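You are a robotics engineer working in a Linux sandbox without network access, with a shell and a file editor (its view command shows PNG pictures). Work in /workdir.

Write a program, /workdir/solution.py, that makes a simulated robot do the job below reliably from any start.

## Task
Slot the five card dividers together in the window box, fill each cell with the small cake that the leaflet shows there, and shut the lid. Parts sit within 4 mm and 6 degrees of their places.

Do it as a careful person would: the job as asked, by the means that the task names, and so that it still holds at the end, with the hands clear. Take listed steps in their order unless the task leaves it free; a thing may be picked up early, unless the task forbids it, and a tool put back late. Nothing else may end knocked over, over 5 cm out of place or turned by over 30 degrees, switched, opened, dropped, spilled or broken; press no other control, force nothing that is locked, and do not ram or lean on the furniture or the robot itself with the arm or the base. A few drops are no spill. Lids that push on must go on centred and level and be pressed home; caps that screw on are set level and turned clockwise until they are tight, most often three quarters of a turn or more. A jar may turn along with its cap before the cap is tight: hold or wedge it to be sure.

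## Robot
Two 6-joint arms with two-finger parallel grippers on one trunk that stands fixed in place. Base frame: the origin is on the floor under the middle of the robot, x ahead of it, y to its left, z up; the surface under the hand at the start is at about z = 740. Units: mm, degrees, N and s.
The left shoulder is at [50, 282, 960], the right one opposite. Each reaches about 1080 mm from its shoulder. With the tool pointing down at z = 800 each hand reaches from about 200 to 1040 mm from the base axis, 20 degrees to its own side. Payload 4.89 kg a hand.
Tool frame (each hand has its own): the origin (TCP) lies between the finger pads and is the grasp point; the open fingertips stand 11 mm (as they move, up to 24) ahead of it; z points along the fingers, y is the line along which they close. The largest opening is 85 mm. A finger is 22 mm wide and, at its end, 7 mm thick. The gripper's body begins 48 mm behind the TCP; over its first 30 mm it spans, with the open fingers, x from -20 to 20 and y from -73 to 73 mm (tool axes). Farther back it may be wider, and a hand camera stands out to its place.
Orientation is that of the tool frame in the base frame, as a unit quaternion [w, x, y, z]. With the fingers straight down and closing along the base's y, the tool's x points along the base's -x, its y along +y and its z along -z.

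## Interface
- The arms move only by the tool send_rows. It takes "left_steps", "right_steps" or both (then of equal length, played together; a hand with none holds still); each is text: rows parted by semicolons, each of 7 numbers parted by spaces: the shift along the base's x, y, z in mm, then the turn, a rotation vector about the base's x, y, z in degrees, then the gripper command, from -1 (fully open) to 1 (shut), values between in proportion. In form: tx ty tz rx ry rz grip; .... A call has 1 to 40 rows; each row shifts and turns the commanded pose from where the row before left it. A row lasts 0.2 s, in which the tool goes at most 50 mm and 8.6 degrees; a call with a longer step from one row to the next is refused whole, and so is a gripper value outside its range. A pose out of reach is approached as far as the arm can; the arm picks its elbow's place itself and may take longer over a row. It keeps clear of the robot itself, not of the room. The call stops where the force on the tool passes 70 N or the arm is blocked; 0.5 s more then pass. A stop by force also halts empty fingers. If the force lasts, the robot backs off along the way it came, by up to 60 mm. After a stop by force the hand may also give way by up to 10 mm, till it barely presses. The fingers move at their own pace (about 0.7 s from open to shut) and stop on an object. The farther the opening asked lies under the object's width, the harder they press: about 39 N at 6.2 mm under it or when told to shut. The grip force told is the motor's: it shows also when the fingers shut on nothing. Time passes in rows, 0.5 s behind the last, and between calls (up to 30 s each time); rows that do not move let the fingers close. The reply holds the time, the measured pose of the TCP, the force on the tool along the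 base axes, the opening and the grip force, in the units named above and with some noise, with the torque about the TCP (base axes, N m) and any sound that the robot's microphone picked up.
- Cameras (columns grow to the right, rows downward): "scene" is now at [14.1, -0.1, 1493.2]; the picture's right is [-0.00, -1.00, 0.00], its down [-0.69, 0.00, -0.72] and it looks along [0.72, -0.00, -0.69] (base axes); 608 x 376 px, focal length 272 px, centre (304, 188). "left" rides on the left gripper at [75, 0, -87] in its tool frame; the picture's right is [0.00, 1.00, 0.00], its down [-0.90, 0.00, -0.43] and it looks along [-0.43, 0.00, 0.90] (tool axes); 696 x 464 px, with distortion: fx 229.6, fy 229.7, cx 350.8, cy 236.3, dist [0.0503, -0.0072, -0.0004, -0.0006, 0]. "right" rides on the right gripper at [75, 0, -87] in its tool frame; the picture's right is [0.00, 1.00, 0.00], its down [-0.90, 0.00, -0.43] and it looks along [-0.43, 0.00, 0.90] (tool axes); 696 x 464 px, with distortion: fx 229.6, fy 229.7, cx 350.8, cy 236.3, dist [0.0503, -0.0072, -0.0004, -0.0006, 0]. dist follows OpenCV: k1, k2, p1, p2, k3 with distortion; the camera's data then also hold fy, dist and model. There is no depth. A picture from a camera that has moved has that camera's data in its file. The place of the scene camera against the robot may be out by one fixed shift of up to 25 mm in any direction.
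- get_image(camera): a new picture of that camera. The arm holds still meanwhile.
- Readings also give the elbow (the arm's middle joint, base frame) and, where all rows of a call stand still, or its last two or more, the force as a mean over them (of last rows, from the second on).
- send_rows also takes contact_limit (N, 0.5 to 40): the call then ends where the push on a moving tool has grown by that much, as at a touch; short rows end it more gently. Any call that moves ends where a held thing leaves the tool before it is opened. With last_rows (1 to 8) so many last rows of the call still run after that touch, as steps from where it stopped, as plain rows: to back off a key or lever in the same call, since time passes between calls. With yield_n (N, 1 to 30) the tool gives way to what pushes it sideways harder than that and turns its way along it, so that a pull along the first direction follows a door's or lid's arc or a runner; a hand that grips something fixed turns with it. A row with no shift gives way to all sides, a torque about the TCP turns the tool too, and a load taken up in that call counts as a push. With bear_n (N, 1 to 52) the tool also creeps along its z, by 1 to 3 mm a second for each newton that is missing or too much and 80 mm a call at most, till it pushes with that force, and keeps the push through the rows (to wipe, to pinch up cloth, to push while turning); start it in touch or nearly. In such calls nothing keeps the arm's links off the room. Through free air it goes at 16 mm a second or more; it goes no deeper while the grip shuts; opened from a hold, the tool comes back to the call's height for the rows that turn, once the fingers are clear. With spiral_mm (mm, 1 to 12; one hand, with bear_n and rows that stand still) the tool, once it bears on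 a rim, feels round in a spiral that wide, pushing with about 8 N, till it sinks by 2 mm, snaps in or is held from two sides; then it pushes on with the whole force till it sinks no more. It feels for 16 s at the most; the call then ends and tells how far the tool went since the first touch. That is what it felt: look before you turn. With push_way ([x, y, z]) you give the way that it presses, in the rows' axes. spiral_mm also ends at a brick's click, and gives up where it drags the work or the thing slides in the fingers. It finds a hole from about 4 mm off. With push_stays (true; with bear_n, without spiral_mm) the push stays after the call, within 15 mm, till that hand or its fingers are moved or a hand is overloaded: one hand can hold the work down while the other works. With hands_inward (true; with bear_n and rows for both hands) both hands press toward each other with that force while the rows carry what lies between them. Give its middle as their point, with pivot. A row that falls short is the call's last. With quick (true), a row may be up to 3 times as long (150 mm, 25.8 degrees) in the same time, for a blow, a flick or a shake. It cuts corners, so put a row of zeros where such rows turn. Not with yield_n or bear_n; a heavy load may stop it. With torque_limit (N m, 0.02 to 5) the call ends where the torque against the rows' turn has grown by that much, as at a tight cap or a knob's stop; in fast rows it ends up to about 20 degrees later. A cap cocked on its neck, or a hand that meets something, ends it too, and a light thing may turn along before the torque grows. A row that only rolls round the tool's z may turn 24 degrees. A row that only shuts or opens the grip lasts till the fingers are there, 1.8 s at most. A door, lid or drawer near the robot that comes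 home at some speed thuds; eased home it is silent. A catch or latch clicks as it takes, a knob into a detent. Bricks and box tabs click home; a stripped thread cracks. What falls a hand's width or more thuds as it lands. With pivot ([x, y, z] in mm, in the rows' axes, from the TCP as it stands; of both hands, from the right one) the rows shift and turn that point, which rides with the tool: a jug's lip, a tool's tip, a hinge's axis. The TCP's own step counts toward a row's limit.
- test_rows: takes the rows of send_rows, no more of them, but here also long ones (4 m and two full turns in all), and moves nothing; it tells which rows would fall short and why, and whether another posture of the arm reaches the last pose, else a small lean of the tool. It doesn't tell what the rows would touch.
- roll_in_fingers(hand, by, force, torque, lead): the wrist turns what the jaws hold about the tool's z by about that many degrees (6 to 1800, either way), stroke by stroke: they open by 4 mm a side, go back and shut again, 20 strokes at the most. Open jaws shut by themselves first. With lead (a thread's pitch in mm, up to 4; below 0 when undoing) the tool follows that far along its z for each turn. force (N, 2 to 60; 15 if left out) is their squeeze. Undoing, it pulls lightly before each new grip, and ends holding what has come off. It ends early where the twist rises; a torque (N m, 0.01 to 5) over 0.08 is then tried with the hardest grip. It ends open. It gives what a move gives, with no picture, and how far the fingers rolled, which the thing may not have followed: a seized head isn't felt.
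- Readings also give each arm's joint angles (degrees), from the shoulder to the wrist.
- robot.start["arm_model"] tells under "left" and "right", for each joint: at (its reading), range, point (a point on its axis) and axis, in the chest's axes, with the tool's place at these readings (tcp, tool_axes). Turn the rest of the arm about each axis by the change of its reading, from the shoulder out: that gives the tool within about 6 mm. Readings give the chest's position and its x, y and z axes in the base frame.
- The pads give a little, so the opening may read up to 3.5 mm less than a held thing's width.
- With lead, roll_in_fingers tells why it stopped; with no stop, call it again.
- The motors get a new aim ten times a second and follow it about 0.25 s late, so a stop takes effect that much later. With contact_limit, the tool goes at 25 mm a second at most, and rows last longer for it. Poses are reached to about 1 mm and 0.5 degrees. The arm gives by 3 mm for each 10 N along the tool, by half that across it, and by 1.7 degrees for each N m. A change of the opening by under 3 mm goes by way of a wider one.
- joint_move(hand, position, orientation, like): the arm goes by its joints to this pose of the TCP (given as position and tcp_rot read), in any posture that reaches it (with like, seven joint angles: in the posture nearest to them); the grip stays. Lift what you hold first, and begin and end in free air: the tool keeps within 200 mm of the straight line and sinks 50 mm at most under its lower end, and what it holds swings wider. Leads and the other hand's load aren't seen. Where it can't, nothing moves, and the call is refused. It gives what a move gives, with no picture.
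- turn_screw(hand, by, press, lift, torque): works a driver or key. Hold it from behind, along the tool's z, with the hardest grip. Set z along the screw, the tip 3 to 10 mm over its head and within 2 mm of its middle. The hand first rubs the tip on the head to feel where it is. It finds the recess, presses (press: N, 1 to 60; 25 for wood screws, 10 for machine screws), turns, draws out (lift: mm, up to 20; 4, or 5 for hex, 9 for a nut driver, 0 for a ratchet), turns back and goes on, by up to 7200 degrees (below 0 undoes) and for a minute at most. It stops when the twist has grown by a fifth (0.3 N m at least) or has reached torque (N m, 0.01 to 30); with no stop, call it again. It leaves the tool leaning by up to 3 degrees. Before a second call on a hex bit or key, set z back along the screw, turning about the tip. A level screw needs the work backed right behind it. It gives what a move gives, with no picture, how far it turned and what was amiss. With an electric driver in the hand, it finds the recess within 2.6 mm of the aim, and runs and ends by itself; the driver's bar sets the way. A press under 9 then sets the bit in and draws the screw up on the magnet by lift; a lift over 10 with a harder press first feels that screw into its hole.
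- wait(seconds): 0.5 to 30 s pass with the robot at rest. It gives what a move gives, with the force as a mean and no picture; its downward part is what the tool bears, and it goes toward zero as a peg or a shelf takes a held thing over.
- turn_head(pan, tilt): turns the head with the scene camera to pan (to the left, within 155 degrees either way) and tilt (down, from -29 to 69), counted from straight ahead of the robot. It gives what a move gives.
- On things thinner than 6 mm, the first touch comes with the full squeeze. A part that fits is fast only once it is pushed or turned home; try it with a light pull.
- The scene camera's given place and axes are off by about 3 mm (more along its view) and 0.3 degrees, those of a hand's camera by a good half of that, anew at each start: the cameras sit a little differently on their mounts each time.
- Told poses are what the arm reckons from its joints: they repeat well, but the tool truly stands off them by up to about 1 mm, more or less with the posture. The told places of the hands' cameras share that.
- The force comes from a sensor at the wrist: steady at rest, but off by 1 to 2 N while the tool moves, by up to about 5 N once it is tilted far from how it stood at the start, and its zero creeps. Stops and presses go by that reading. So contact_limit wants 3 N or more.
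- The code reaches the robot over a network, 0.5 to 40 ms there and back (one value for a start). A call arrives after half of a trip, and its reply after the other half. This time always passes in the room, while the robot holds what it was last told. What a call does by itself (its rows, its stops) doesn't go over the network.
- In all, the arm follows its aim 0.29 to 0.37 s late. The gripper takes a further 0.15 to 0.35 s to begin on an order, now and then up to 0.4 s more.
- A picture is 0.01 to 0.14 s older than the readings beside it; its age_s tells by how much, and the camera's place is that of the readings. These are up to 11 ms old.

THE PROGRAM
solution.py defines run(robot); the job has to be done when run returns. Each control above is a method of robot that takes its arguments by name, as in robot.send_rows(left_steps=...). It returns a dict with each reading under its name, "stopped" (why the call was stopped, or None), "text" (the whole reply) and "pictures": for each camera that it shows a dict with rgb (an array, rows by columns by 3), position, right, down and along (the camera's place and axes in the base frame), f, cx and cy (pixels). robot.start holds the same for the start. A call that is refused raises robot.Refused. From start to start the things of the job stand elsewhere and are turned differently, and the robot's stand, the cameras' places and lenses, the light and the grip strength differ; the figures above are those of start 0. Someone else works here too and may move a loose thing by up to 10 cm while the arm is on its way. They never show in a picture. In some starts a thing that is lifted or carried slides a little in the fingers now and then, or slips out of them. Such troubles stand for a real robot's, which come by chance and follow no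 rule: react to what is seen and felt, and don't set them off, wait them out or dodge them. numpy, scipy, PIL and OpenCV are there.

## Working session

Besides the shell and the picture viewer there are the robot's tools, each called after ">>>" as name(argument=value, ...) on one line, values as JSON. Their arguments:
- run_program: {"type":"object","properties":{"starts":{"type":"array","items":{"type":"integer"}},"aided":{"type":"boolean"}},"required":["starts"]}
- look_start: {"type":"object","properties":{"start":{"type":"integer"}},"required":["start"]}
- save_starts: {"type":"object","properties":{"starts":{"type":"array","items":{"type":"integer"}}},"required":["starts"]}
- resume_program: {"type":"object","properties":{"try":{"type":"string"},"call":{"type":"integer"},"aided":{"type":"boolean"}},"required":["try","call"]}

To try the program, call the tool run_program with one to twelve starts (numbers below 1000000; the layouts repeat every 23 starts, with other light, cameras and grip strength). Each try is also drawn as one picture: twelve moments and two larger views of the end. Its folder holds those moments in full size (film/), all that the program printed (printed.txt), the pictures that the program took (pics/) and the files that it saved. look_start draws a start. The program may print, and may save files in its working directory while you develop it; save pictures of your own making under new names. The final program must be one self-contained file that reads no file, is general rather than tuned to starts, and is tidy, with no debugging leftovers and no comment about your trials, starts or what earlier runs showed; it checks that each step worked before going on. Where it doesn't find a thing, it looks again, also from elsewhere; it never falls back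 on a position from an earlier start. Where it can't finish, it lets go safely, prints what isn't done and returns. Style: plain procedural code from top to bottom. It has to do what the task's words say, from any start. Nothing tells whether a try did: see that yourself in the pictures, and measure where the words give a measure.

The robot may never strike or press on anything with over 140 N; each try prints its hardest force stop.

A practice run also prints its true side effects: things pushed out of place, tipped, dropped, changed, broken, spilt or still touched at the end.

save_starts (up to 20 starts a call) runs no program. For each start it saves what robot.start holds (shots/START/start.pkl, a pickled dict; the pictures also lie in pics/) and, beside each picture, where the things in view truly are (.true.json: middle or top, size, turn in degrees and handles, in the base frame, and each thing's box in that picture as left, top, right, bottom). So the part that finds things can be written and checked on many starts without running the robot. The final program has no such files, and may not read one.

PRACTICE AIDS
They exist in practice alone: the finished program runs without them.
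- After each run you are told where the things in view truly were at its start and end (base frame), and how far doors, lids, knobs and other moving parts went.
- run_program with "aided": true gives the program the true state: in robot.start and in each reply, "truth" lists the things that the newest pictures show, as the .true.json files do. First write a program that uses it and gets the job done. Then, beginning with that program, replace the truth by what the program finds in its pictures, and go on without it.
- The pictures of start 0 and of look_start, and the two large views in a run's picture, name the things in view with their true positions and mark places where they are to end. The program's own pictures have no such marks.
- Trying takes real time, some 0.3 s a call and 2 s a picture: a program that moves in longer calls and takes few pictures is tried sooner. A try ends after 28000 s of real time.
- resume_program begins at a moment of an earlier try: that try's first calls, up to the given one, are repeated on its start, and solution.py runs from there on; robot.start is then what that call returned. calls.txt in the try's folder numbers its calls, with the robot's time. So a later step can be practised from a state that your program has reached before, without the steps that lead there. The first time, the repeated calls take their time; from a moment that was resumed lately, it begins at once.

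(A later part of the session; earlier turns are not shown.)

```bash
cd /workdir; sed -n 560,1150p solution.py
```

```text
    gain = 1.0 + square * (k1 + square * (k2 + square * k3))
    bent = np.stack([x * gain + 2 * p1 * x * y + p2 * (square + 2 * x * x),
                     y * gain + 2 * p2 * x * y + p1 * (square + 2 * y * y)], -1)
    return np.where(square[..., None] < 4.0, bent * view["focal"] + view["centre"], -99.0)


def sample(image, pixels):
    """The image's values between its pixels; zero outside it."""
    flat = np.asarray(pixels, np.float32).reshape(-1, 2)
    grid = np.resize(flat, (len(flat) // 1000 + 1, min(len(flat), 1000), 2))
    values = cv2.remap(image, grid, None, cv2.INTER_LINEAR)
    return values.reshape(-1, *image.shape[2:])[:len(flat)].reshape(*np.shape(pixels)[:-1], *image.shape[2:])


def outline(view, points):
    """A mask of the convex body with these corners."""
    mask = np.zeros(view["rgb"].shape[:2], np.uint8)
    pixels = project(view, points).reshape(-1, 2)
    pixels = pixels[pixels[:, 0] != -99.0]
    if len(pixels) > 2:
        cv2.fillConvexPoly(mask, cv2.convexHull(np.round(pixels).astype(np.int32)), 1)
    return mask > 0


def make_view(hand, shot, tool, width):
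    """A hand camera's picture with its geometry, and a mask of what the gripper leaves free."""
    place, axes = tool
    view = {"hand": hand, "rgb": np.asarray(shot["rgb"], np.float32), "tool": tool, "told": np.array(shot["position"]),
            "place": np.array(shot["position"]) + axes @ state["mount"][hand], "dist": np.array(shot["dist"], float),
            "axes": np.array([shot["right"], shot["down"], shot["along"]]).T,
            "focal": np.array([shot["f"], shot["fy"]]), "centre": np.array([shot["cx"], shot["cy"]]) - 0.5}
    tip, hidden = tip_lead(width), np.zeros(view["rgb"].shape[:2], bool)
    for side in (-1, 1):
        pad = combinations((-13, 13), side * np.array([width / 2 - 1, width / 2 + 10]), (tip + 1, tip - 40))
        link = combinations((-16, 16), side * np.array([width / 2, width / 2 + 20]), (tip - 30, tip - 45))
        root = combinations((-20, 20), side * np.array([10.0, 76.0]), (-58, -66))
        hidden |= outline(view, place + pad @ axes.T) | outline(view, place + np.vstack([link, root]) @ axes.T)
    hidden[378:] = True
    view["free"] = (~hidden).astype(np.float32)
    view["grey"] = cv2.GaussianBlur(view["rgb"].mean(2) / 170.0, (0, 0), 0.6)
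    return view


def edge(start, end, bright, spacing=2.0):
    """Pairs of points along a straight edge: on its bright side and on its dark side."""
    start, end = np.asarray(start, float), np.asarray(end, float)
    points = np.linspace(start, end, max(2, int(np.linalg.norm(end - start) / spacing)))
    return np.stack([points + bright, points - bright], 1)


def contrast(view, pairs, level=0.2):
    """For each pair of points, how much brighter the first is, levelling off toward 1; 0 where they are hidden."""
    pixels = project(view, pairs)
    grey = sample(view["grey"], pixels)
    step = grey[..., 0] - grey[..., 1]
    return step / (abs(step) + level) * (sample(view["free"], pixels).min(-1) > 0.99)


def climb(score, start, steps, rounds=2, precision=0.02):
    """The nearest peak of a function, found with a simplex whose first steps are given."""
    start, steps = np.asarray(start, float), np.asarray(steps, float)
    best = np.zeros(len(start))
    for size in 0.4 ** np.arange(rounds):
        simplex = best + size * np.vstack([np.zeros(len(start)), np.eye(len(start))])
        best = optimize.minimize(lambda x: -score(start + x * steps), best, method="Nelder-Mead",
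                                 options={"initial_simplex": simplex, "xatol": precision, "fatol": 1.0}).x
    return start + best * steps


def calibrate_camera(hand, views):
    """Finds where the camera truly sits, from the edges of the open finger pads, and what white looks like to it."""
    near, far, tip, root, pairs = 9.5, -10.5, 10.3, -24.9, []
    for side in (-1, 1):
        face, rubber, back = side * 42.5, side * 45.3, side * 50.5
        pairs += [edge((near, rubber, tip - 2), (near, rubber, root + 2), (0, side * 0.45, 0), 1.5),
                  edge((near, rubber + side, root), (near, back - side, root), (0, 0, 0.6), 0.4),
                  edge((near, back, tip - 22), (near, back, root + 2), (0, -side * 0.45, 0), 1.5),
                  edge((near, face + side, tip), (near, back - side, tip), (0, 0, 0.8), 0.4),
                  edge((near - 2, face, tip), (far + 3, face, tip), (0, -side * 0.5, 0), 1.5),
                  edge((far, face, tip - 4), (far, face, root + 4), (0, -side * 0.6, 0), 1.5)]
    view = dict(views[0], grey=np.max([view["grey"] for view in views], 0), free=np.ones_like(views[0]["free"]))
    place, axes = view["tool"]
    pads = place + np.vstack(pairs) @ axes.T

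    def score(shift):
        return contrast(dict(view, place=view["told"] + axes @ shift), pads).mean()

    shifts = combinations(np.arange(-5, 6), np.arange(-5, 6), np.arange(-6, 7, 2))
    state["mount"][hand] = climb(score, max(shifts, key=score), [0.7] * 3, 3)
    table, seen = combinations(np.arange(640, 1100, 10), np.arange(-500, 500, 10), [TABLE_Z]), []
    for view in views:
        view["place"] = view["told"] + view["tool"][1] @ state["mount"][hand]
        pixels = project(view, table)
        seen.append(sample(view["rgb"], pixels)[sample(view["free"], pixels) > 0.99])
    seen = np.vstack(seen)
    seen = seen[seen.sum(1) > np.percentile(seen.sum(1), 30)]
    blueness = seen[:, 2] / (seen[:, 0] + 1.0)
    state["white"][hand] = np.median(seen[abs(blueness / np.percentile(blueness, 75) - 1.0) < 0.2], 0)


def ramp(values, zero, one):
    return np.clip((values - zero) / (one - zero), 0.0, 1.0)


def tones(view):
    """Red and blue against green, and light, for each pixel: as logarithms that are zero on the white table."""
    if "tones" not in view:
        logs = np.log((cv2.GaussianBlur(view["rgb"], (0, 0), 0.6) + 6.0) / (state["white"][view["hand"]] + 6.0))
        view["tones"] = np.float32([logs[..., 0] - logs[..., 1], logs[..., 2] - logs[..., 1], logs.mean(2)])
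    return view["tones"]


def colour(view, name):
    """For each pixel, how well it has the colour of a kind of cake, of the lid, the board, the cards or white."""
    if name not in view:
        red, blue, light = tones(view)
        rules = {
            "steamed": ((red, 0.15, 0.3), (red - blue, 0.06, 0.16), (blue - 0.4 * light, 0.02, 0.14),
                        (blue, -0.08, 0.02), (light + 2.2 * red, -0.25, 0.0)),
            "sesame": ((-blue - 1.6 * red, 0.06, 0.15), (blue, -0.24, -0.38), (red, 0.07, 0.14)),
            "coconut": ((red, -0.04, -0.18), (blue, -0.12, -0.3)),
            "chocolate": ((light, -0.6, -0.85), (red, 0.1, 0.17), (blue + 0.9 * red, 0.03, 0.12),
                          (blue, 0.16, 0.08), (light + 2.2 * red, 0.0, -0.2)),
            "yam": ((blue, 0.12, 0.3), (blue - red, -0.08, 0.04), (red, 0.04, 0.12)),
            "yam in glare": ((blue, 0.03, 0.11), (red, 0.13, 0.19), (red, 0.36, 0.3), (light, -0.8, -0.65),
                             (light, -0.12, -0.25)),
            "lid": ((red, -0.02, -0.1), (blue, 0.03, 0.12), (light, -0.25, -0.45)),
            "board": ((blue, -0.15, -0.23), (red, 0.08, 0.15), (-blue - 1.6 * red, 0.15, 0.06)),
            "card": ((blue + 0.9 * red, 0.1, 0.03), (red, 0.1, 0.17), (light, -0.7, -0.95)),
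            "white": ((abs(red), 0.14, 0.08), (abs(blue + 0.04), 0.18, 0.1), (light, -0.95, -0.7))}
        fits = [np.min([ramp(*rule) for rule in rules[key]], 0) for key in rules if key.startswith(name)]
        view[name] = np.max(fits, 0) * view["free"]
    return view[name]


def share(views, name, points):
    """How much of a colour the views show at these points, as a mean over those that see them."""
    total, count = 0.0, 0.3
    for view in views:
        pixels = project(view, points)
        total, count = total + sample(colour(view, name), pixels), count + sample(view["free"], pixels)
    return total / count


# ---------------------------------------------------------------- finding the board, the box and the cards

def raster(height, pitch):
    """Points of a level grid over the table."""
    x, y = np.meshgrid(np.arange(560.0, 1150.0, pitch), np.arange(-640.0, 640.0, pitch), indexing="ij")
    return np.stack([x, y, np.full_like(x, height)], -1)


def mean_grey(views, points):
    """The brightness at these points as a mean over the views that see them, the nearer ones counting more."""
    total, count = 0.0, 1e-6
    for view in views:
        pixels = project(view, points)
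        weight = sample(view["free"], pixels) * (300.0 / np.linalg.norm(points - view["place"], axis=-1)) ** 3
        total, count = total + weight * sample(view["grey"], pixels), count + weight
    return np.float32(total / count)


def best_place(probes, yaws, pitch):
    """The level frame in which the probes (a map over the raster, points of the frame) add up to the most."""
    margin, best = int(440 / pitch), (-1e9, None)
    padded = [np.pad(np.float32(values), margin) for values, _ in probes]
    rows, columns = probes[0][0].shape
    for yaw in yaws:
        total = np.zeros((rows, columns), np.float32)
        for values, (_, points) in zip(padded, probes):
            for row, column, _ in np.round(to_world((0, 0, yaw), points) / pitch).astype(int) + margin:
                total += values[row:row + rows, column:column + columns] / len(points)
        if total.max() > best[0]:
            best = (total.max(), np.array([*raster(0, pitch).reshape(-1, 3)[total.argmax(), :2], yaw]))
    return best[1]


def find_board(views):
    """The wooden board's frame, or None."""
    points = raster(BOARD_Z, 3.0)
    wood, square = share(views, "board", points), RING[:, :2] / abs(RING[:, :2]).max(1, keepdims=True)
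    inner, outer = (np.pad(square * (BOARD_HALF + margin), ((0, 0), (0, 1))) for margin in (-12.0, 12.0))
    guess = best_place([(wood, inner), (-wood, outer)], np.arange(-10.0, 11.0, 2.0), 3.0)
    near = outside(to_frame(guess, points)[..., :2], -BOARD_HALF, BOARD_HALF) < 25.0
    points = points[ndimage.binary_opening(wood > 0.55, iterations=2) & near]
    if len(points) < 5000:
        return None
    middle, size, yaw = cv2.minAreaRect(np.float32(points[:, :2]))
    if not np.allclose(sorted(size), 2 * BOARD_HALF, 0.0, 25.0):
        return None
    return np.array([*middle, yaw - 90.0 * round(yaw / 90.0)])


def rim_pairs():
    """Both edges of the bright top of each wall of the box."""
    pairs = []
    for side in (-1, 1):
        for depth, inward in ((0.0, -1.2), (WALL, 1.2)):
            x, y = side * (BOX_X - depth), side * (BOX_Y - depth)
            pairs += [edge((8 - BOX_X, y, RIM_Z), (BOX_X - 8, y, RIM_Z), (0, side * inward, 0), 6.0),
                      edge((x, 8 - BOX_Y, RIM_Z), (x, BOX_Y - 8, RIM_Z), (side * inward, 0, 0), 3.0)]
    return np.vstack(pairs)


def fit_frame(views, pairs, guess, spread, turn):
    """The level frame near the guess in which the edges show best, and how well they show (0 to 1)."""
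    def scores(frames):
        points = np.array([to_world(frame, pairs) for frame in frames])
        far = np.linalg.norm(np.subtract(frames, guess)[:, :2], axis=1) / spread
        return np.mean([contrast(view, points).mean(1) for view in views], 0) - 0.015 * far ** 2

    frame = np.array(guess, float)
    steps = np.arange(-spread, spread + 0.1, 1.0)
    turns = np.arange(-turn, turn + 0.01, 0.5)
    for _ in range(2):
        across = [frame + [*(step * heading(frame[2] + 90)[:2]), change] for step in steps for change in turns]
        frame = across[np.argmax(scores(across))]
        along = [frame + step * heading(frame[2]) for step in steps]
        frame = along[np.argmax(scores(along))]
        steps, turns = np.arange(-2.0, 2.1, 1.0), np.array([-0.4, 0.0, 0.4])
    frame = climb(lambda frame: scores([frame])[0], frame, (0.7, 0.7, 0.25), 2, 0.05)
    seen = np.mean([sample(view["free"], project(view, to_world(frame, pairs[:, 0]))).mean() for view in views])
    return frame, scores([frame])[0] / max(seen, 0.3)


def facing(views, point, distance):
    """The views that show this point from no farther than that over the table."""
    return [view for view in views if np.hypot(*(view["place"][:2] - point[:2])) < distance
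            and sample(view["free"], project(view, [point]))[0] > 0.5]


def guess_box(views, angle):
    """The box's frame roughly, from its white inside and from the dark frame of its lid at this angle."""
    lengthwise, probes = np.linspace(-145, 145, 15), []
    for bar in (lid_point(lengthwise, 6.0, 0.0, angle), lid_point(lengthwise, 126.0, -5.0, angle)):
        probes.append((share(views, "lid", raster(bar[0, 2], 3.0)), bar))
    for along in (40.0, 70.0, 100.0):
        ends = lid_point([-BOX_X, BOX_X], along, -4.0, angle)
        probes.append((0.3 * share(views, "lid", raster(ends[0, 2], 3.0)), ends))
    inside = combinations(np.linspace(-140, 140, 5), (-50, 0, 50), [0])
    probes.append((share(views, "white", raster(RIM_Z, 3.0)), inside))
    return best_place(probes, np.arange(-180.0, 180.0, 2.5), 3.0)


def find_box(views):
    """The box's frame from its rim, with the lid as noted or as it may have been knocked; or None."""
    best = (None, 0.1)
    for angle in (state["lid"], 160.0, 95.0, 60.0):
        guess = guess_box(views, angle)
        near = facing(views, np.array([*guess[:2], RIM_Z]), 330.0)
        if near:
            best = max(best, fit_frame(near, rim_pairs(), guess, 12.0, 4.0), key=lambda fit: fit[1])
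        if best[1] > 0.35:
            break
    return best[0]


def card_pairs(length, top, ends=True):
    """Both edges of an upright card's bright top, and the ends of its dark face."""
    pairs = []
    for side in (-1, 1):
        y = side * CARD_THICK / 2
        pairs.append(edge((3 - length / 2, y, top), (length / 2 - 3, y, top), (0, -side * 1.2, 0), length / 30))
        if ends:
            x = side * length / 2
            pairs.append(edge((x, 0, top - 2), (x, 0, top - 20), (side * 1.3, 0, 0), 1.0))
    return np.vstack(pairs)


def find_cards(views):
    """The five dividers in their rack, the long one first, or none."""
    top = BOARD_Z + CARD_HEIGHT
    places = [(0.0, 0.0, LONG_CARD)] + [(-75.0, -38.0 * count, SHORT_CARD) for count in range(1, 5)]
    grey = mean_grey(views, raster(top, 1.5))
    ridges = np.clip((grey - cv2.GaussianBlur(grey, (0, 0), 2.0)) * 15.0, -0.6, 0.6)
    lines = np.vstack([combinations(np.arange(5 - length / 2, length / 2, 10) + x, [y], [0])
                       for x, y, length in places])
    faces = share(views, "card", raster(top - 8, 1.5))
    yaws = [state["board"][2] + quarter + change for quarter in (0, 90, 180, -90) for change in (-0.7, 0.0, 0.7)]
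    rack, cards = best_place([(ridges + 0.5 * faces, lines)], yaws, 1.5), []
    near = facing(views, to_world(rack, (-75.0, -76.0, top)), 400.0)
    if not near:
        return []
    rack, quality = fit_frame(near, np.vstack([card_pairs(length, top) + [x, y, 0] for x, y, length in places]),
< truncated lines 285-310 >
...      if max(1500.0, 0.85 * cv2.contourArea(contour)) < cv2.contourArea(corners) < 9000.0:
            warp = cv2.getPerspectiveTransform(corners, np.float32([(0, 0), (155, 0), (155, 68), (0, 68)]))
            panels.append(cv2.warpPerspective(picture, warp, (155, 68)))
    return panels


def read_panel(panel):
    """How badly a picture matches a packed box (hinge at the top), and the kind of cake in each of its cells."""
    logs = np.log(panel + 6.0) - np.log(np.median(panel, (0, 1)) + 6.0)
    tones = np.stack([logs[..., 0] - logs[..., 1], logs[..., 2] - logs[..., 1], logs.mean(2)], -1)
    cells = np.array([tones[row - 7:row + 8, column - 7:column + 8].mean((0, 1))
                      for column in range(17, 155, 31) for row in (17, 51)])
    misses = np.linalg.norm((cells[:, None] - np.array([PRINTED[kind] for kind in KINDS])) * (1.5, 1, 0.7), axis=-1)
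    kinds = [KINDS[index] for index in misses.argmin(1)]
    return misses.min(1).mean() if all(kinds.count(kind) == 2 for kind in KINDS) else 1e3, kinds


# ---------------------------------------------------------------- finding the cakes

CUP = ((0.0, 17.0, 0), (18.0, 22.2, 0))
SHAPES = {  # height over the base, radius, and whether the stretch below has the cake's own colour
    "steamed": CUP + ((18, 20.5, 0), (27, 20.5, 1), (33, 18.5, 1), (36, 14, 1), (36.1, 5, 1), (37, 0, 0)),
    "sesame": CUP + ((18, 19.5, 0), (25, 18.6, 1), (31, 15.4, 1), (36, 10.5, 1), (37.5, 6, 1), (38, 0, 1)),
    "coconut": CUP + ((18, 20, 0), (22, 20, 1), (29, 17.5, 1), (32.5, 16, 1), (38, 12, 0)),
    "chocolate": CUP + ((18, 20, 0), (22, 20.5, 1), (30, 18.5, 1), (35, 14.5, 1), (37.5, 6, 1), (38, 0, 1)),
    "yam": CUP + ((18, 18.5, 0), (32, 20, 1), (35, 18, 1), (36.5, 8, 1), (38, 7, 0))}
PATCH, PATCH_PITCH = 128, 0.6


def cross_axes(axis):
    """Rows: two unit vectors square to the axis, and the axis."""
    first = np.cross(axis, (1.0, 0.0, 0.0) if abs(axis[0]) < 0.8 else UP)
    first /= np.linalg.norm(first)
    return np.array([first, np.cross(axis, first), axis])


def leaned(lean):
    """The upward axis, tipped by the length of lean (degrees) toward its direction."""
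    return Rotation.from_rotvec((-lean[1], lean[0], 0.0), degrees=True).apply(UP)


def tilt_of(cake):
    return float(np.degrees(np.arccos(np.clip(cake["axis"][2], -1.0, 1.0))))


def screens(but):
    """The things that can hide a cake whose middle is at but."""
    blocks = [thing for thing in obstacles(("table", "box", "lid")) if np.linalg.norm(thing[0] - but) > 15.0]
    return blocks + [(middle, axes, half + 1.0) for middle, axes, half in box_blocks()]


def patch_of(view, kind, middle, blocks):
    """The view's surroundings of a cake, drawn square to the line of sight: where its colour is, and what counts."""
    distance = np.linalg.norm(middle - view["place"])
    axes = cross_axes((middle - view["place"]) / distance)
    steps = (np.arange(PATCH) - PATCH / 2) * PATCH_PITCH
    points = middle + steps[None, :, None] * axes[0] + steps[:, None, None] * axes[1]
    pixels = project(view, points)
    weight = sample(view["free"] * (1.0 - colour(view, "lid")), pixels)
    for centre, turn, half in blocks:
        if np.linalg.norm(np.maximum(abs((middle - centre) @ turn) - half, 0)) < 130.0:
            start, way = (view["place"] - centre) @ turn, (points - view["place"]) @ turn + 1e-6
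            low, high = (-half - start) / way, (half - start) / way
            enters, leaves = np.minimum(low, high).max(-1), np.maximum(low, high).min(-1)
            weight[(enters < leaves) & (enters < 1.0 - 5.0 / distance)] = 0.0
    weight *= (200.0 / max(distance, 130.0)) ** 2
    seen = weight * sample(colour(view, kind), pixels) * (steps[None, :] ** 2 + steps[:, None] ** 2 < 36.0 ** 2)
    return {"place": view["place"], "axes": axes, "scale": distance / PATCH_PITCH, "weight": weight, "seen": seen,
            "total": seen.sum()}


def overlap(patches, kind, middle, axis):
    """How well a cake that stands so covers its colour in the patches (0 to 1)."""
    shape = np.array(SHAPES[kind])
    heights = shape[:, 0] - CAKE_HEIGHT / 2
    rings = middle + heights[:, None, None] * axis + shape[:, 1, None, None] * (RING @ cross_axes(axis))
    both, either = 0.0, 150.0
    for patch in patches:
        local = (rings - patch["place"]) @ patch["axes"].T
        pixels = np.int32((local[..., :2] / local[..., 2:] * patch["scale"] + PATCH / 2) * 16)
        drawn = np.zeros((PATCH, PATCH), np.float32)
        level = (patch["place"] - middle) @ axis
        for index in np.argsort(-abs((heights[1:] + heights[:-1]) / 2 - level)):
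            hull = cv2.convexHull(pixels[index:index + 2].reshape(-1, 2))
            cv2.fillConvexPoly(drawn, hull, shape[index + 1, 2], cv2.LINE_8, 4)
        common = np.vdot(drawn, patch["seen"])
        both, either = both + common, either + np.vdot(drawn, patch["weight"]) + patch["total"] - common
    return both / either


def nearest_views(views, point, count):
    shown = facing(views, point, 450.0)
    return sorted(shown, key=lambda view: np.linalg.norm(view["place"] - point))[:count]


def fit_colour(views, cake, search):
    """The place and axis near the cake's that explain its colour best; with search, it may lie in any way."""
    blocks, kind = screens(cake["middle"]), cake["kind"]
    patches = [patch_of(view, kind, cake["middle"], blocks) for view in views]

    def score(values):
        return overlap(patches, kind, values[:3], leaned(values[3:]))

    way = cake["axis"][:2] / max(np.linalg.norm(cake["axis"][:2]), 1e-6)
    starts = [np.array([*cake["middle"], *(tilt_of(cake) * way)])]
    best = climb(score, starts[0], (4, 4, 4, 12, 12), 2, 0.05)
    if search and (score(best) < 0.8 or np.linalg.norm(best[3:]) > 35.0):
        height = cake["middle"][2] + 2.0 if in_box(cake["middle"], 8.0) else TABLE_Z + 21.0
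        for tilt in (76.0, 137.0):
            for way in RING[::3, :2]:
                lean = tilt * way
                place = climb(lambda place: score(np.array([*place, height, *lean])),
                              cake["middle"][:2] - 9.0 * leaned(lean)[:2], (5, 5), 1, 0.3)
                starts.append(np.array([*place, height, *lean]))
        starts = sorted(starts[1:], key=score)[-2:]
        best = max([best] + [climb(score, start, (3, 3, 3, 12, 12), 2, 0.05) for start in starts], key=score)
    return dict(cake, middle=best[:3], axis=leaned(best[3:]), quality=score(best))


def fit_level(views, cake, spread=0.0):
    """The level shift of the cake, searched so far round, that explains its colour best."""
    blocks, kind = screens(cake["middle"]), cake["kind"]
    patches = [patch_of(view, kind, cake["middle"], blocks) for view in views]

    def score(shift):
        return overlap(patches, kind, cake["middle"] + np.append(shift, 0.0), cake["axis"])

    shift = climb(score, max(np.vstack([(0.0, 0.0), spread * RING[::4, :2]]), key=score), (2.5, 2.5), 2, 0.05)
    return dict(cake, middle=cake["middle"] + np.append(shift, 0.0), quality=score(shift))


def fit_cup(views, middle):
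    """A cake that stands on its head, from the bright round bottom of its cup."""
    top = UP * CAKE_HEIGHT / 2
    pairs = np.stack([15.6 * RING, 18.4 * RING], 1) + top

    def steps(place):
        return np.mean([contrast(view, np.append(place, middle[2]) + pairs, 0.1) for view in views], 0)

    def score(place):
        return steps(place).mean()

    shifts = combinations(np.arange(-6, 7, 1.5), np.arange(-6, 7, 1.5), [0])[:, :2]
    middle = np.append(climb(score, max(middle[:2] + shifts, key=score), (1, 1), 1, 0.05), middle[2])
    white = share(views, "white", middle + top + 11.0 * RING).mean()
    return {"kind": None, "middle": middle, "axis": -UP, "where": "table",
            "quality": np.sort(steps(middle[:2]))[:16].mean() * white}


def ground(point):
    """The height of the board or the table under a point."""
    return BOARD_Z if np.all(abs(to_frame(state["board"], point)[:2]) < BOARD_HALF) else TABLE_Z


def peaks(values, points, least, apart):
    """The raster points at which the values peak, the highest first."""
    tops = np.argwhere((values == ndimage.maximum_filter(values, 9)) & (values > least))
    found = []
    for row, column in sorted(tops, key=lambda top: -values[tuple(top)]):
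        if all(np.linalg.norm(points[row, column] - other) > apart for other in found):
            found.append(points[row, column])
    return found


def disc(radius, pitch, size):
    steps = np.arange(-size, size + 1) * pitch
    return np.float32(steps[:, None] ** 2 + steps[None, :] ** 2 <= radius ** 2)


def in_box(point, margin=0.0):
    return "box" in state and np.all(abs(to_frame(state["box"], point)[:2]) < (BOX_X + margin, BOX_Y + margin))


def on_table(views, point, near=None):
    """Whether the views show table or board round this point, and it is not in the box nor far from near."""
    if near is not None and np.linalg.norm((point - near)[:2]) > 75.0:
        return False
    if outside(to_frame(state["board"], point)[:2], (-200.0, -545.0), (350.0, 545.0)) > 0.0:
        return False
    ring = np.append(point[:2], TABLE_Z + 6) + 40.0 * RING
    plain = share(views, "white", ring) + share(views, "board", ring) + share(views, "card", ring)
    return plain.mean() > 0.6 and not in_box(point, 8.0) and len(facing(views, point, 450.0)) > 0


def apart_from(point, cakes):
    return all(np.linalg.norm(point[:2] - cake["middle"][:2]) > 33.0 for cake in cakes)


def find_cups(views, cakes, near):
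    """Cakes that stand on their heads, away from the given ones."""
    inner, outer = disc(15.0, 1.5, 16) - disc(9.0, 1.5, 16), disc(23.0, 1.5, 16) - disc(19.0, 1.5, 16)
    quarter = np.pad(np.ones((17, 17), np.float32), (0, 16))
    kernel, cups = quarter * (inner / (inner * quarter).sum() - outer / (outer * quarter).sum()), []
    for base in (TABLE_Z, BOARD_Z):
        points = raster(base + CAKE_HEIGHT, 1.5)
        grey = mean_grey(views, points)
        rise = np.min([cv2.filter2D(grey, -1, np.rot90(kernel, count).copy()) for count in range(4)], 0)
        spots = [point for point in peaks(rise * (share(views, "white", points) > 0.7), points, 0.02, 20.0)
                 if ground(point) == base and apart_from(point, cakes) and on_table(views, point, near)]
        cups += [fit_cup(nearest_views(views, point, 4), point - UP * CAKE_HEIGHT / 2) for point in spots[:8]]
    return [cup for cup in cups if cup["quality"] > 0.27]


def colour_spots(views, kind, height):
    """The points at that height round which the views show the most of a cake's colour, the best first."""
    points, kernel = raster(height, 3.0), disc(18.0, 3.0, 6)
    cover = cv2.filter2D(share(views, kind, points), -1, kernel / kernel.sum())
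    return peaks(cover - ndimage.grey_opening(cover, 21), points, 0.07, 36.0)


def fit_spot(views, kind, point, foot):
    """The cake that lies in any way under a spot of its colour, with its foot at about that height."""
    guess = {"kind": kind, "middle": np.append(point[:2], foot + CAKE_HEIGHT / 2), "axis": UP, "where": "table"}
    return fit_colour(nearest_views(views, guess["middle"], 4), guess, True)


def distinct(fits):
    """The best of the fits at each place."""
    cakes = []
    for cake in sorted(fits, key=lambda cake: -cake["quality"]):
        if apart_from(cake["middle"], cakes):
            cakes.append(cake)
    return cakes


def find_cakes(views, near=None):
    """The cakes that these views show outside the box: all of them, or those near a point."""
    fits = []
    for kind in KINDS:
        spots = [point for point in colour_spots(views, kind, TABLE_Z + 32.0) if on_table(views, point, near)]
        fits += [fit_spot(views, kind, point, ground(point)) for point in spots[:4]]
    fits = [cake for cake in fits if cake["quality"] > 0.52 and tilt_of(cake) < 158.0
            and TABLE_Z + 10 < cake["middle"][2] < BOARD_Z + 30 and on_table(views, cake["middle"])]
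    return distinct(fits + find_cups(views, fits, near))


def fit_upturned(views, place):
    """A cake that lies in the box near this place with its cup up, from the cup's bright outline."""
    def scores(shifts, lean):
        axis, total = leaned(lean), 0.0
        ring = RING @ cross_axes(axis)
        cup = np.vstack([(height - CAKE_HEIGHT / 2) * axis + radius * ring for height, radius, _ in CUP])
        for view in views:
            pixels = project(view, place + np.pad(shifts, ((0, 0), (0, 1)))[:, None] + cup)
            for part, weight in ((pixels, 0.6), (pixels[:, :len(RING)], 0.4)):
                rim = np.take_along_axis(part, (part @ RING[:, :2].T).argmax(1)[..., None], 1)
                step = sample(view["grey"], rim - 2.0 * RING[:, :2]) - sample(view["grey"], rim + 2.0 * RING[:, :2])
                total = total + weight * (step / (abs(step) + 0.1) * sample(view["free"], rim)).mean(1)
        return total / len(views)

    shifts, leans = combinations(*[np.arange(-16.0, 17.0, 2.0)] * 2), [*(137.0 * RING[::2, :2]), (180.0, 0.0)]
    table = np.array([scores(shifts, lean) for lean in leans])
    row, column = np.unravel_index(table.argmax(), table.shape)
    best = climb(lambda values: scores(values[None, :2], values[2:])[0], [*shifts[column], *leans[row]], (1, 1, 8, 8))
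    return {"kind": None, "middle": place + np.append(best[:2], 0.0), "axis": leaned(best[2:]),
            "quality": scores(best[None, :2], best[2:])[0]}


def find_strays(views):
    """The cakes that these views show in the box or on top of it, beyond those that are known."""
    known, found = cakes_at("table", "cell"), []
    for kind in KINDS:
        same, fits = [cake for cake in known if cake["kind"] == kind], []
        for foot in (FLOOR_Z, FLOOR_Z + 34.0) if len(same) < 2 else ():
            spots = [point for point in colour_spots(views, kind, foot + 32.0) if in_box(point, 8.0)]
            fits += [fit_spot(views, kind, point, foot) for point in spots[:4] if apart_from(point, same)]
        fits = [fit for fit in fits if fit["quality"] > 0.4 and in_box(fit["middle"], 8.0)
                and all(np.linalg.norm(fit["middle"] - cake["middle"]) > 28.0 for cake in known)]
        found += distinct(fits)[:2 - len(same)]
    if len(known + found) < len(CELLS):
        places = [place for place in to_world(state["box"], CELLS) + 2.0 * UP if apart_from(place, known + found)]
        fits = [fit_upturned(nearest_views(views, place, 4), place) for place in places]
        found += distinct(fit for fit in fits if fit["quality"] > 0.47 and apart_from(fit["middle"], known + found))
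    return [dict(cake, where="astray") for cake in found[:len(CELLS) - len(known)]]


# ---------------------------------------------------------------- planning: cards, box wall and lid

CARD_GRIP_DEPTH, CARD_OPENING = 13.0, 18.0
WALL_GRIP_DEPTH, WALL_OPENING = 12.0, 24.0
LID_OPENING = 70.0
FLIPS = (-360.0, -180.0, 0.0, 180.0, 360.0)
```

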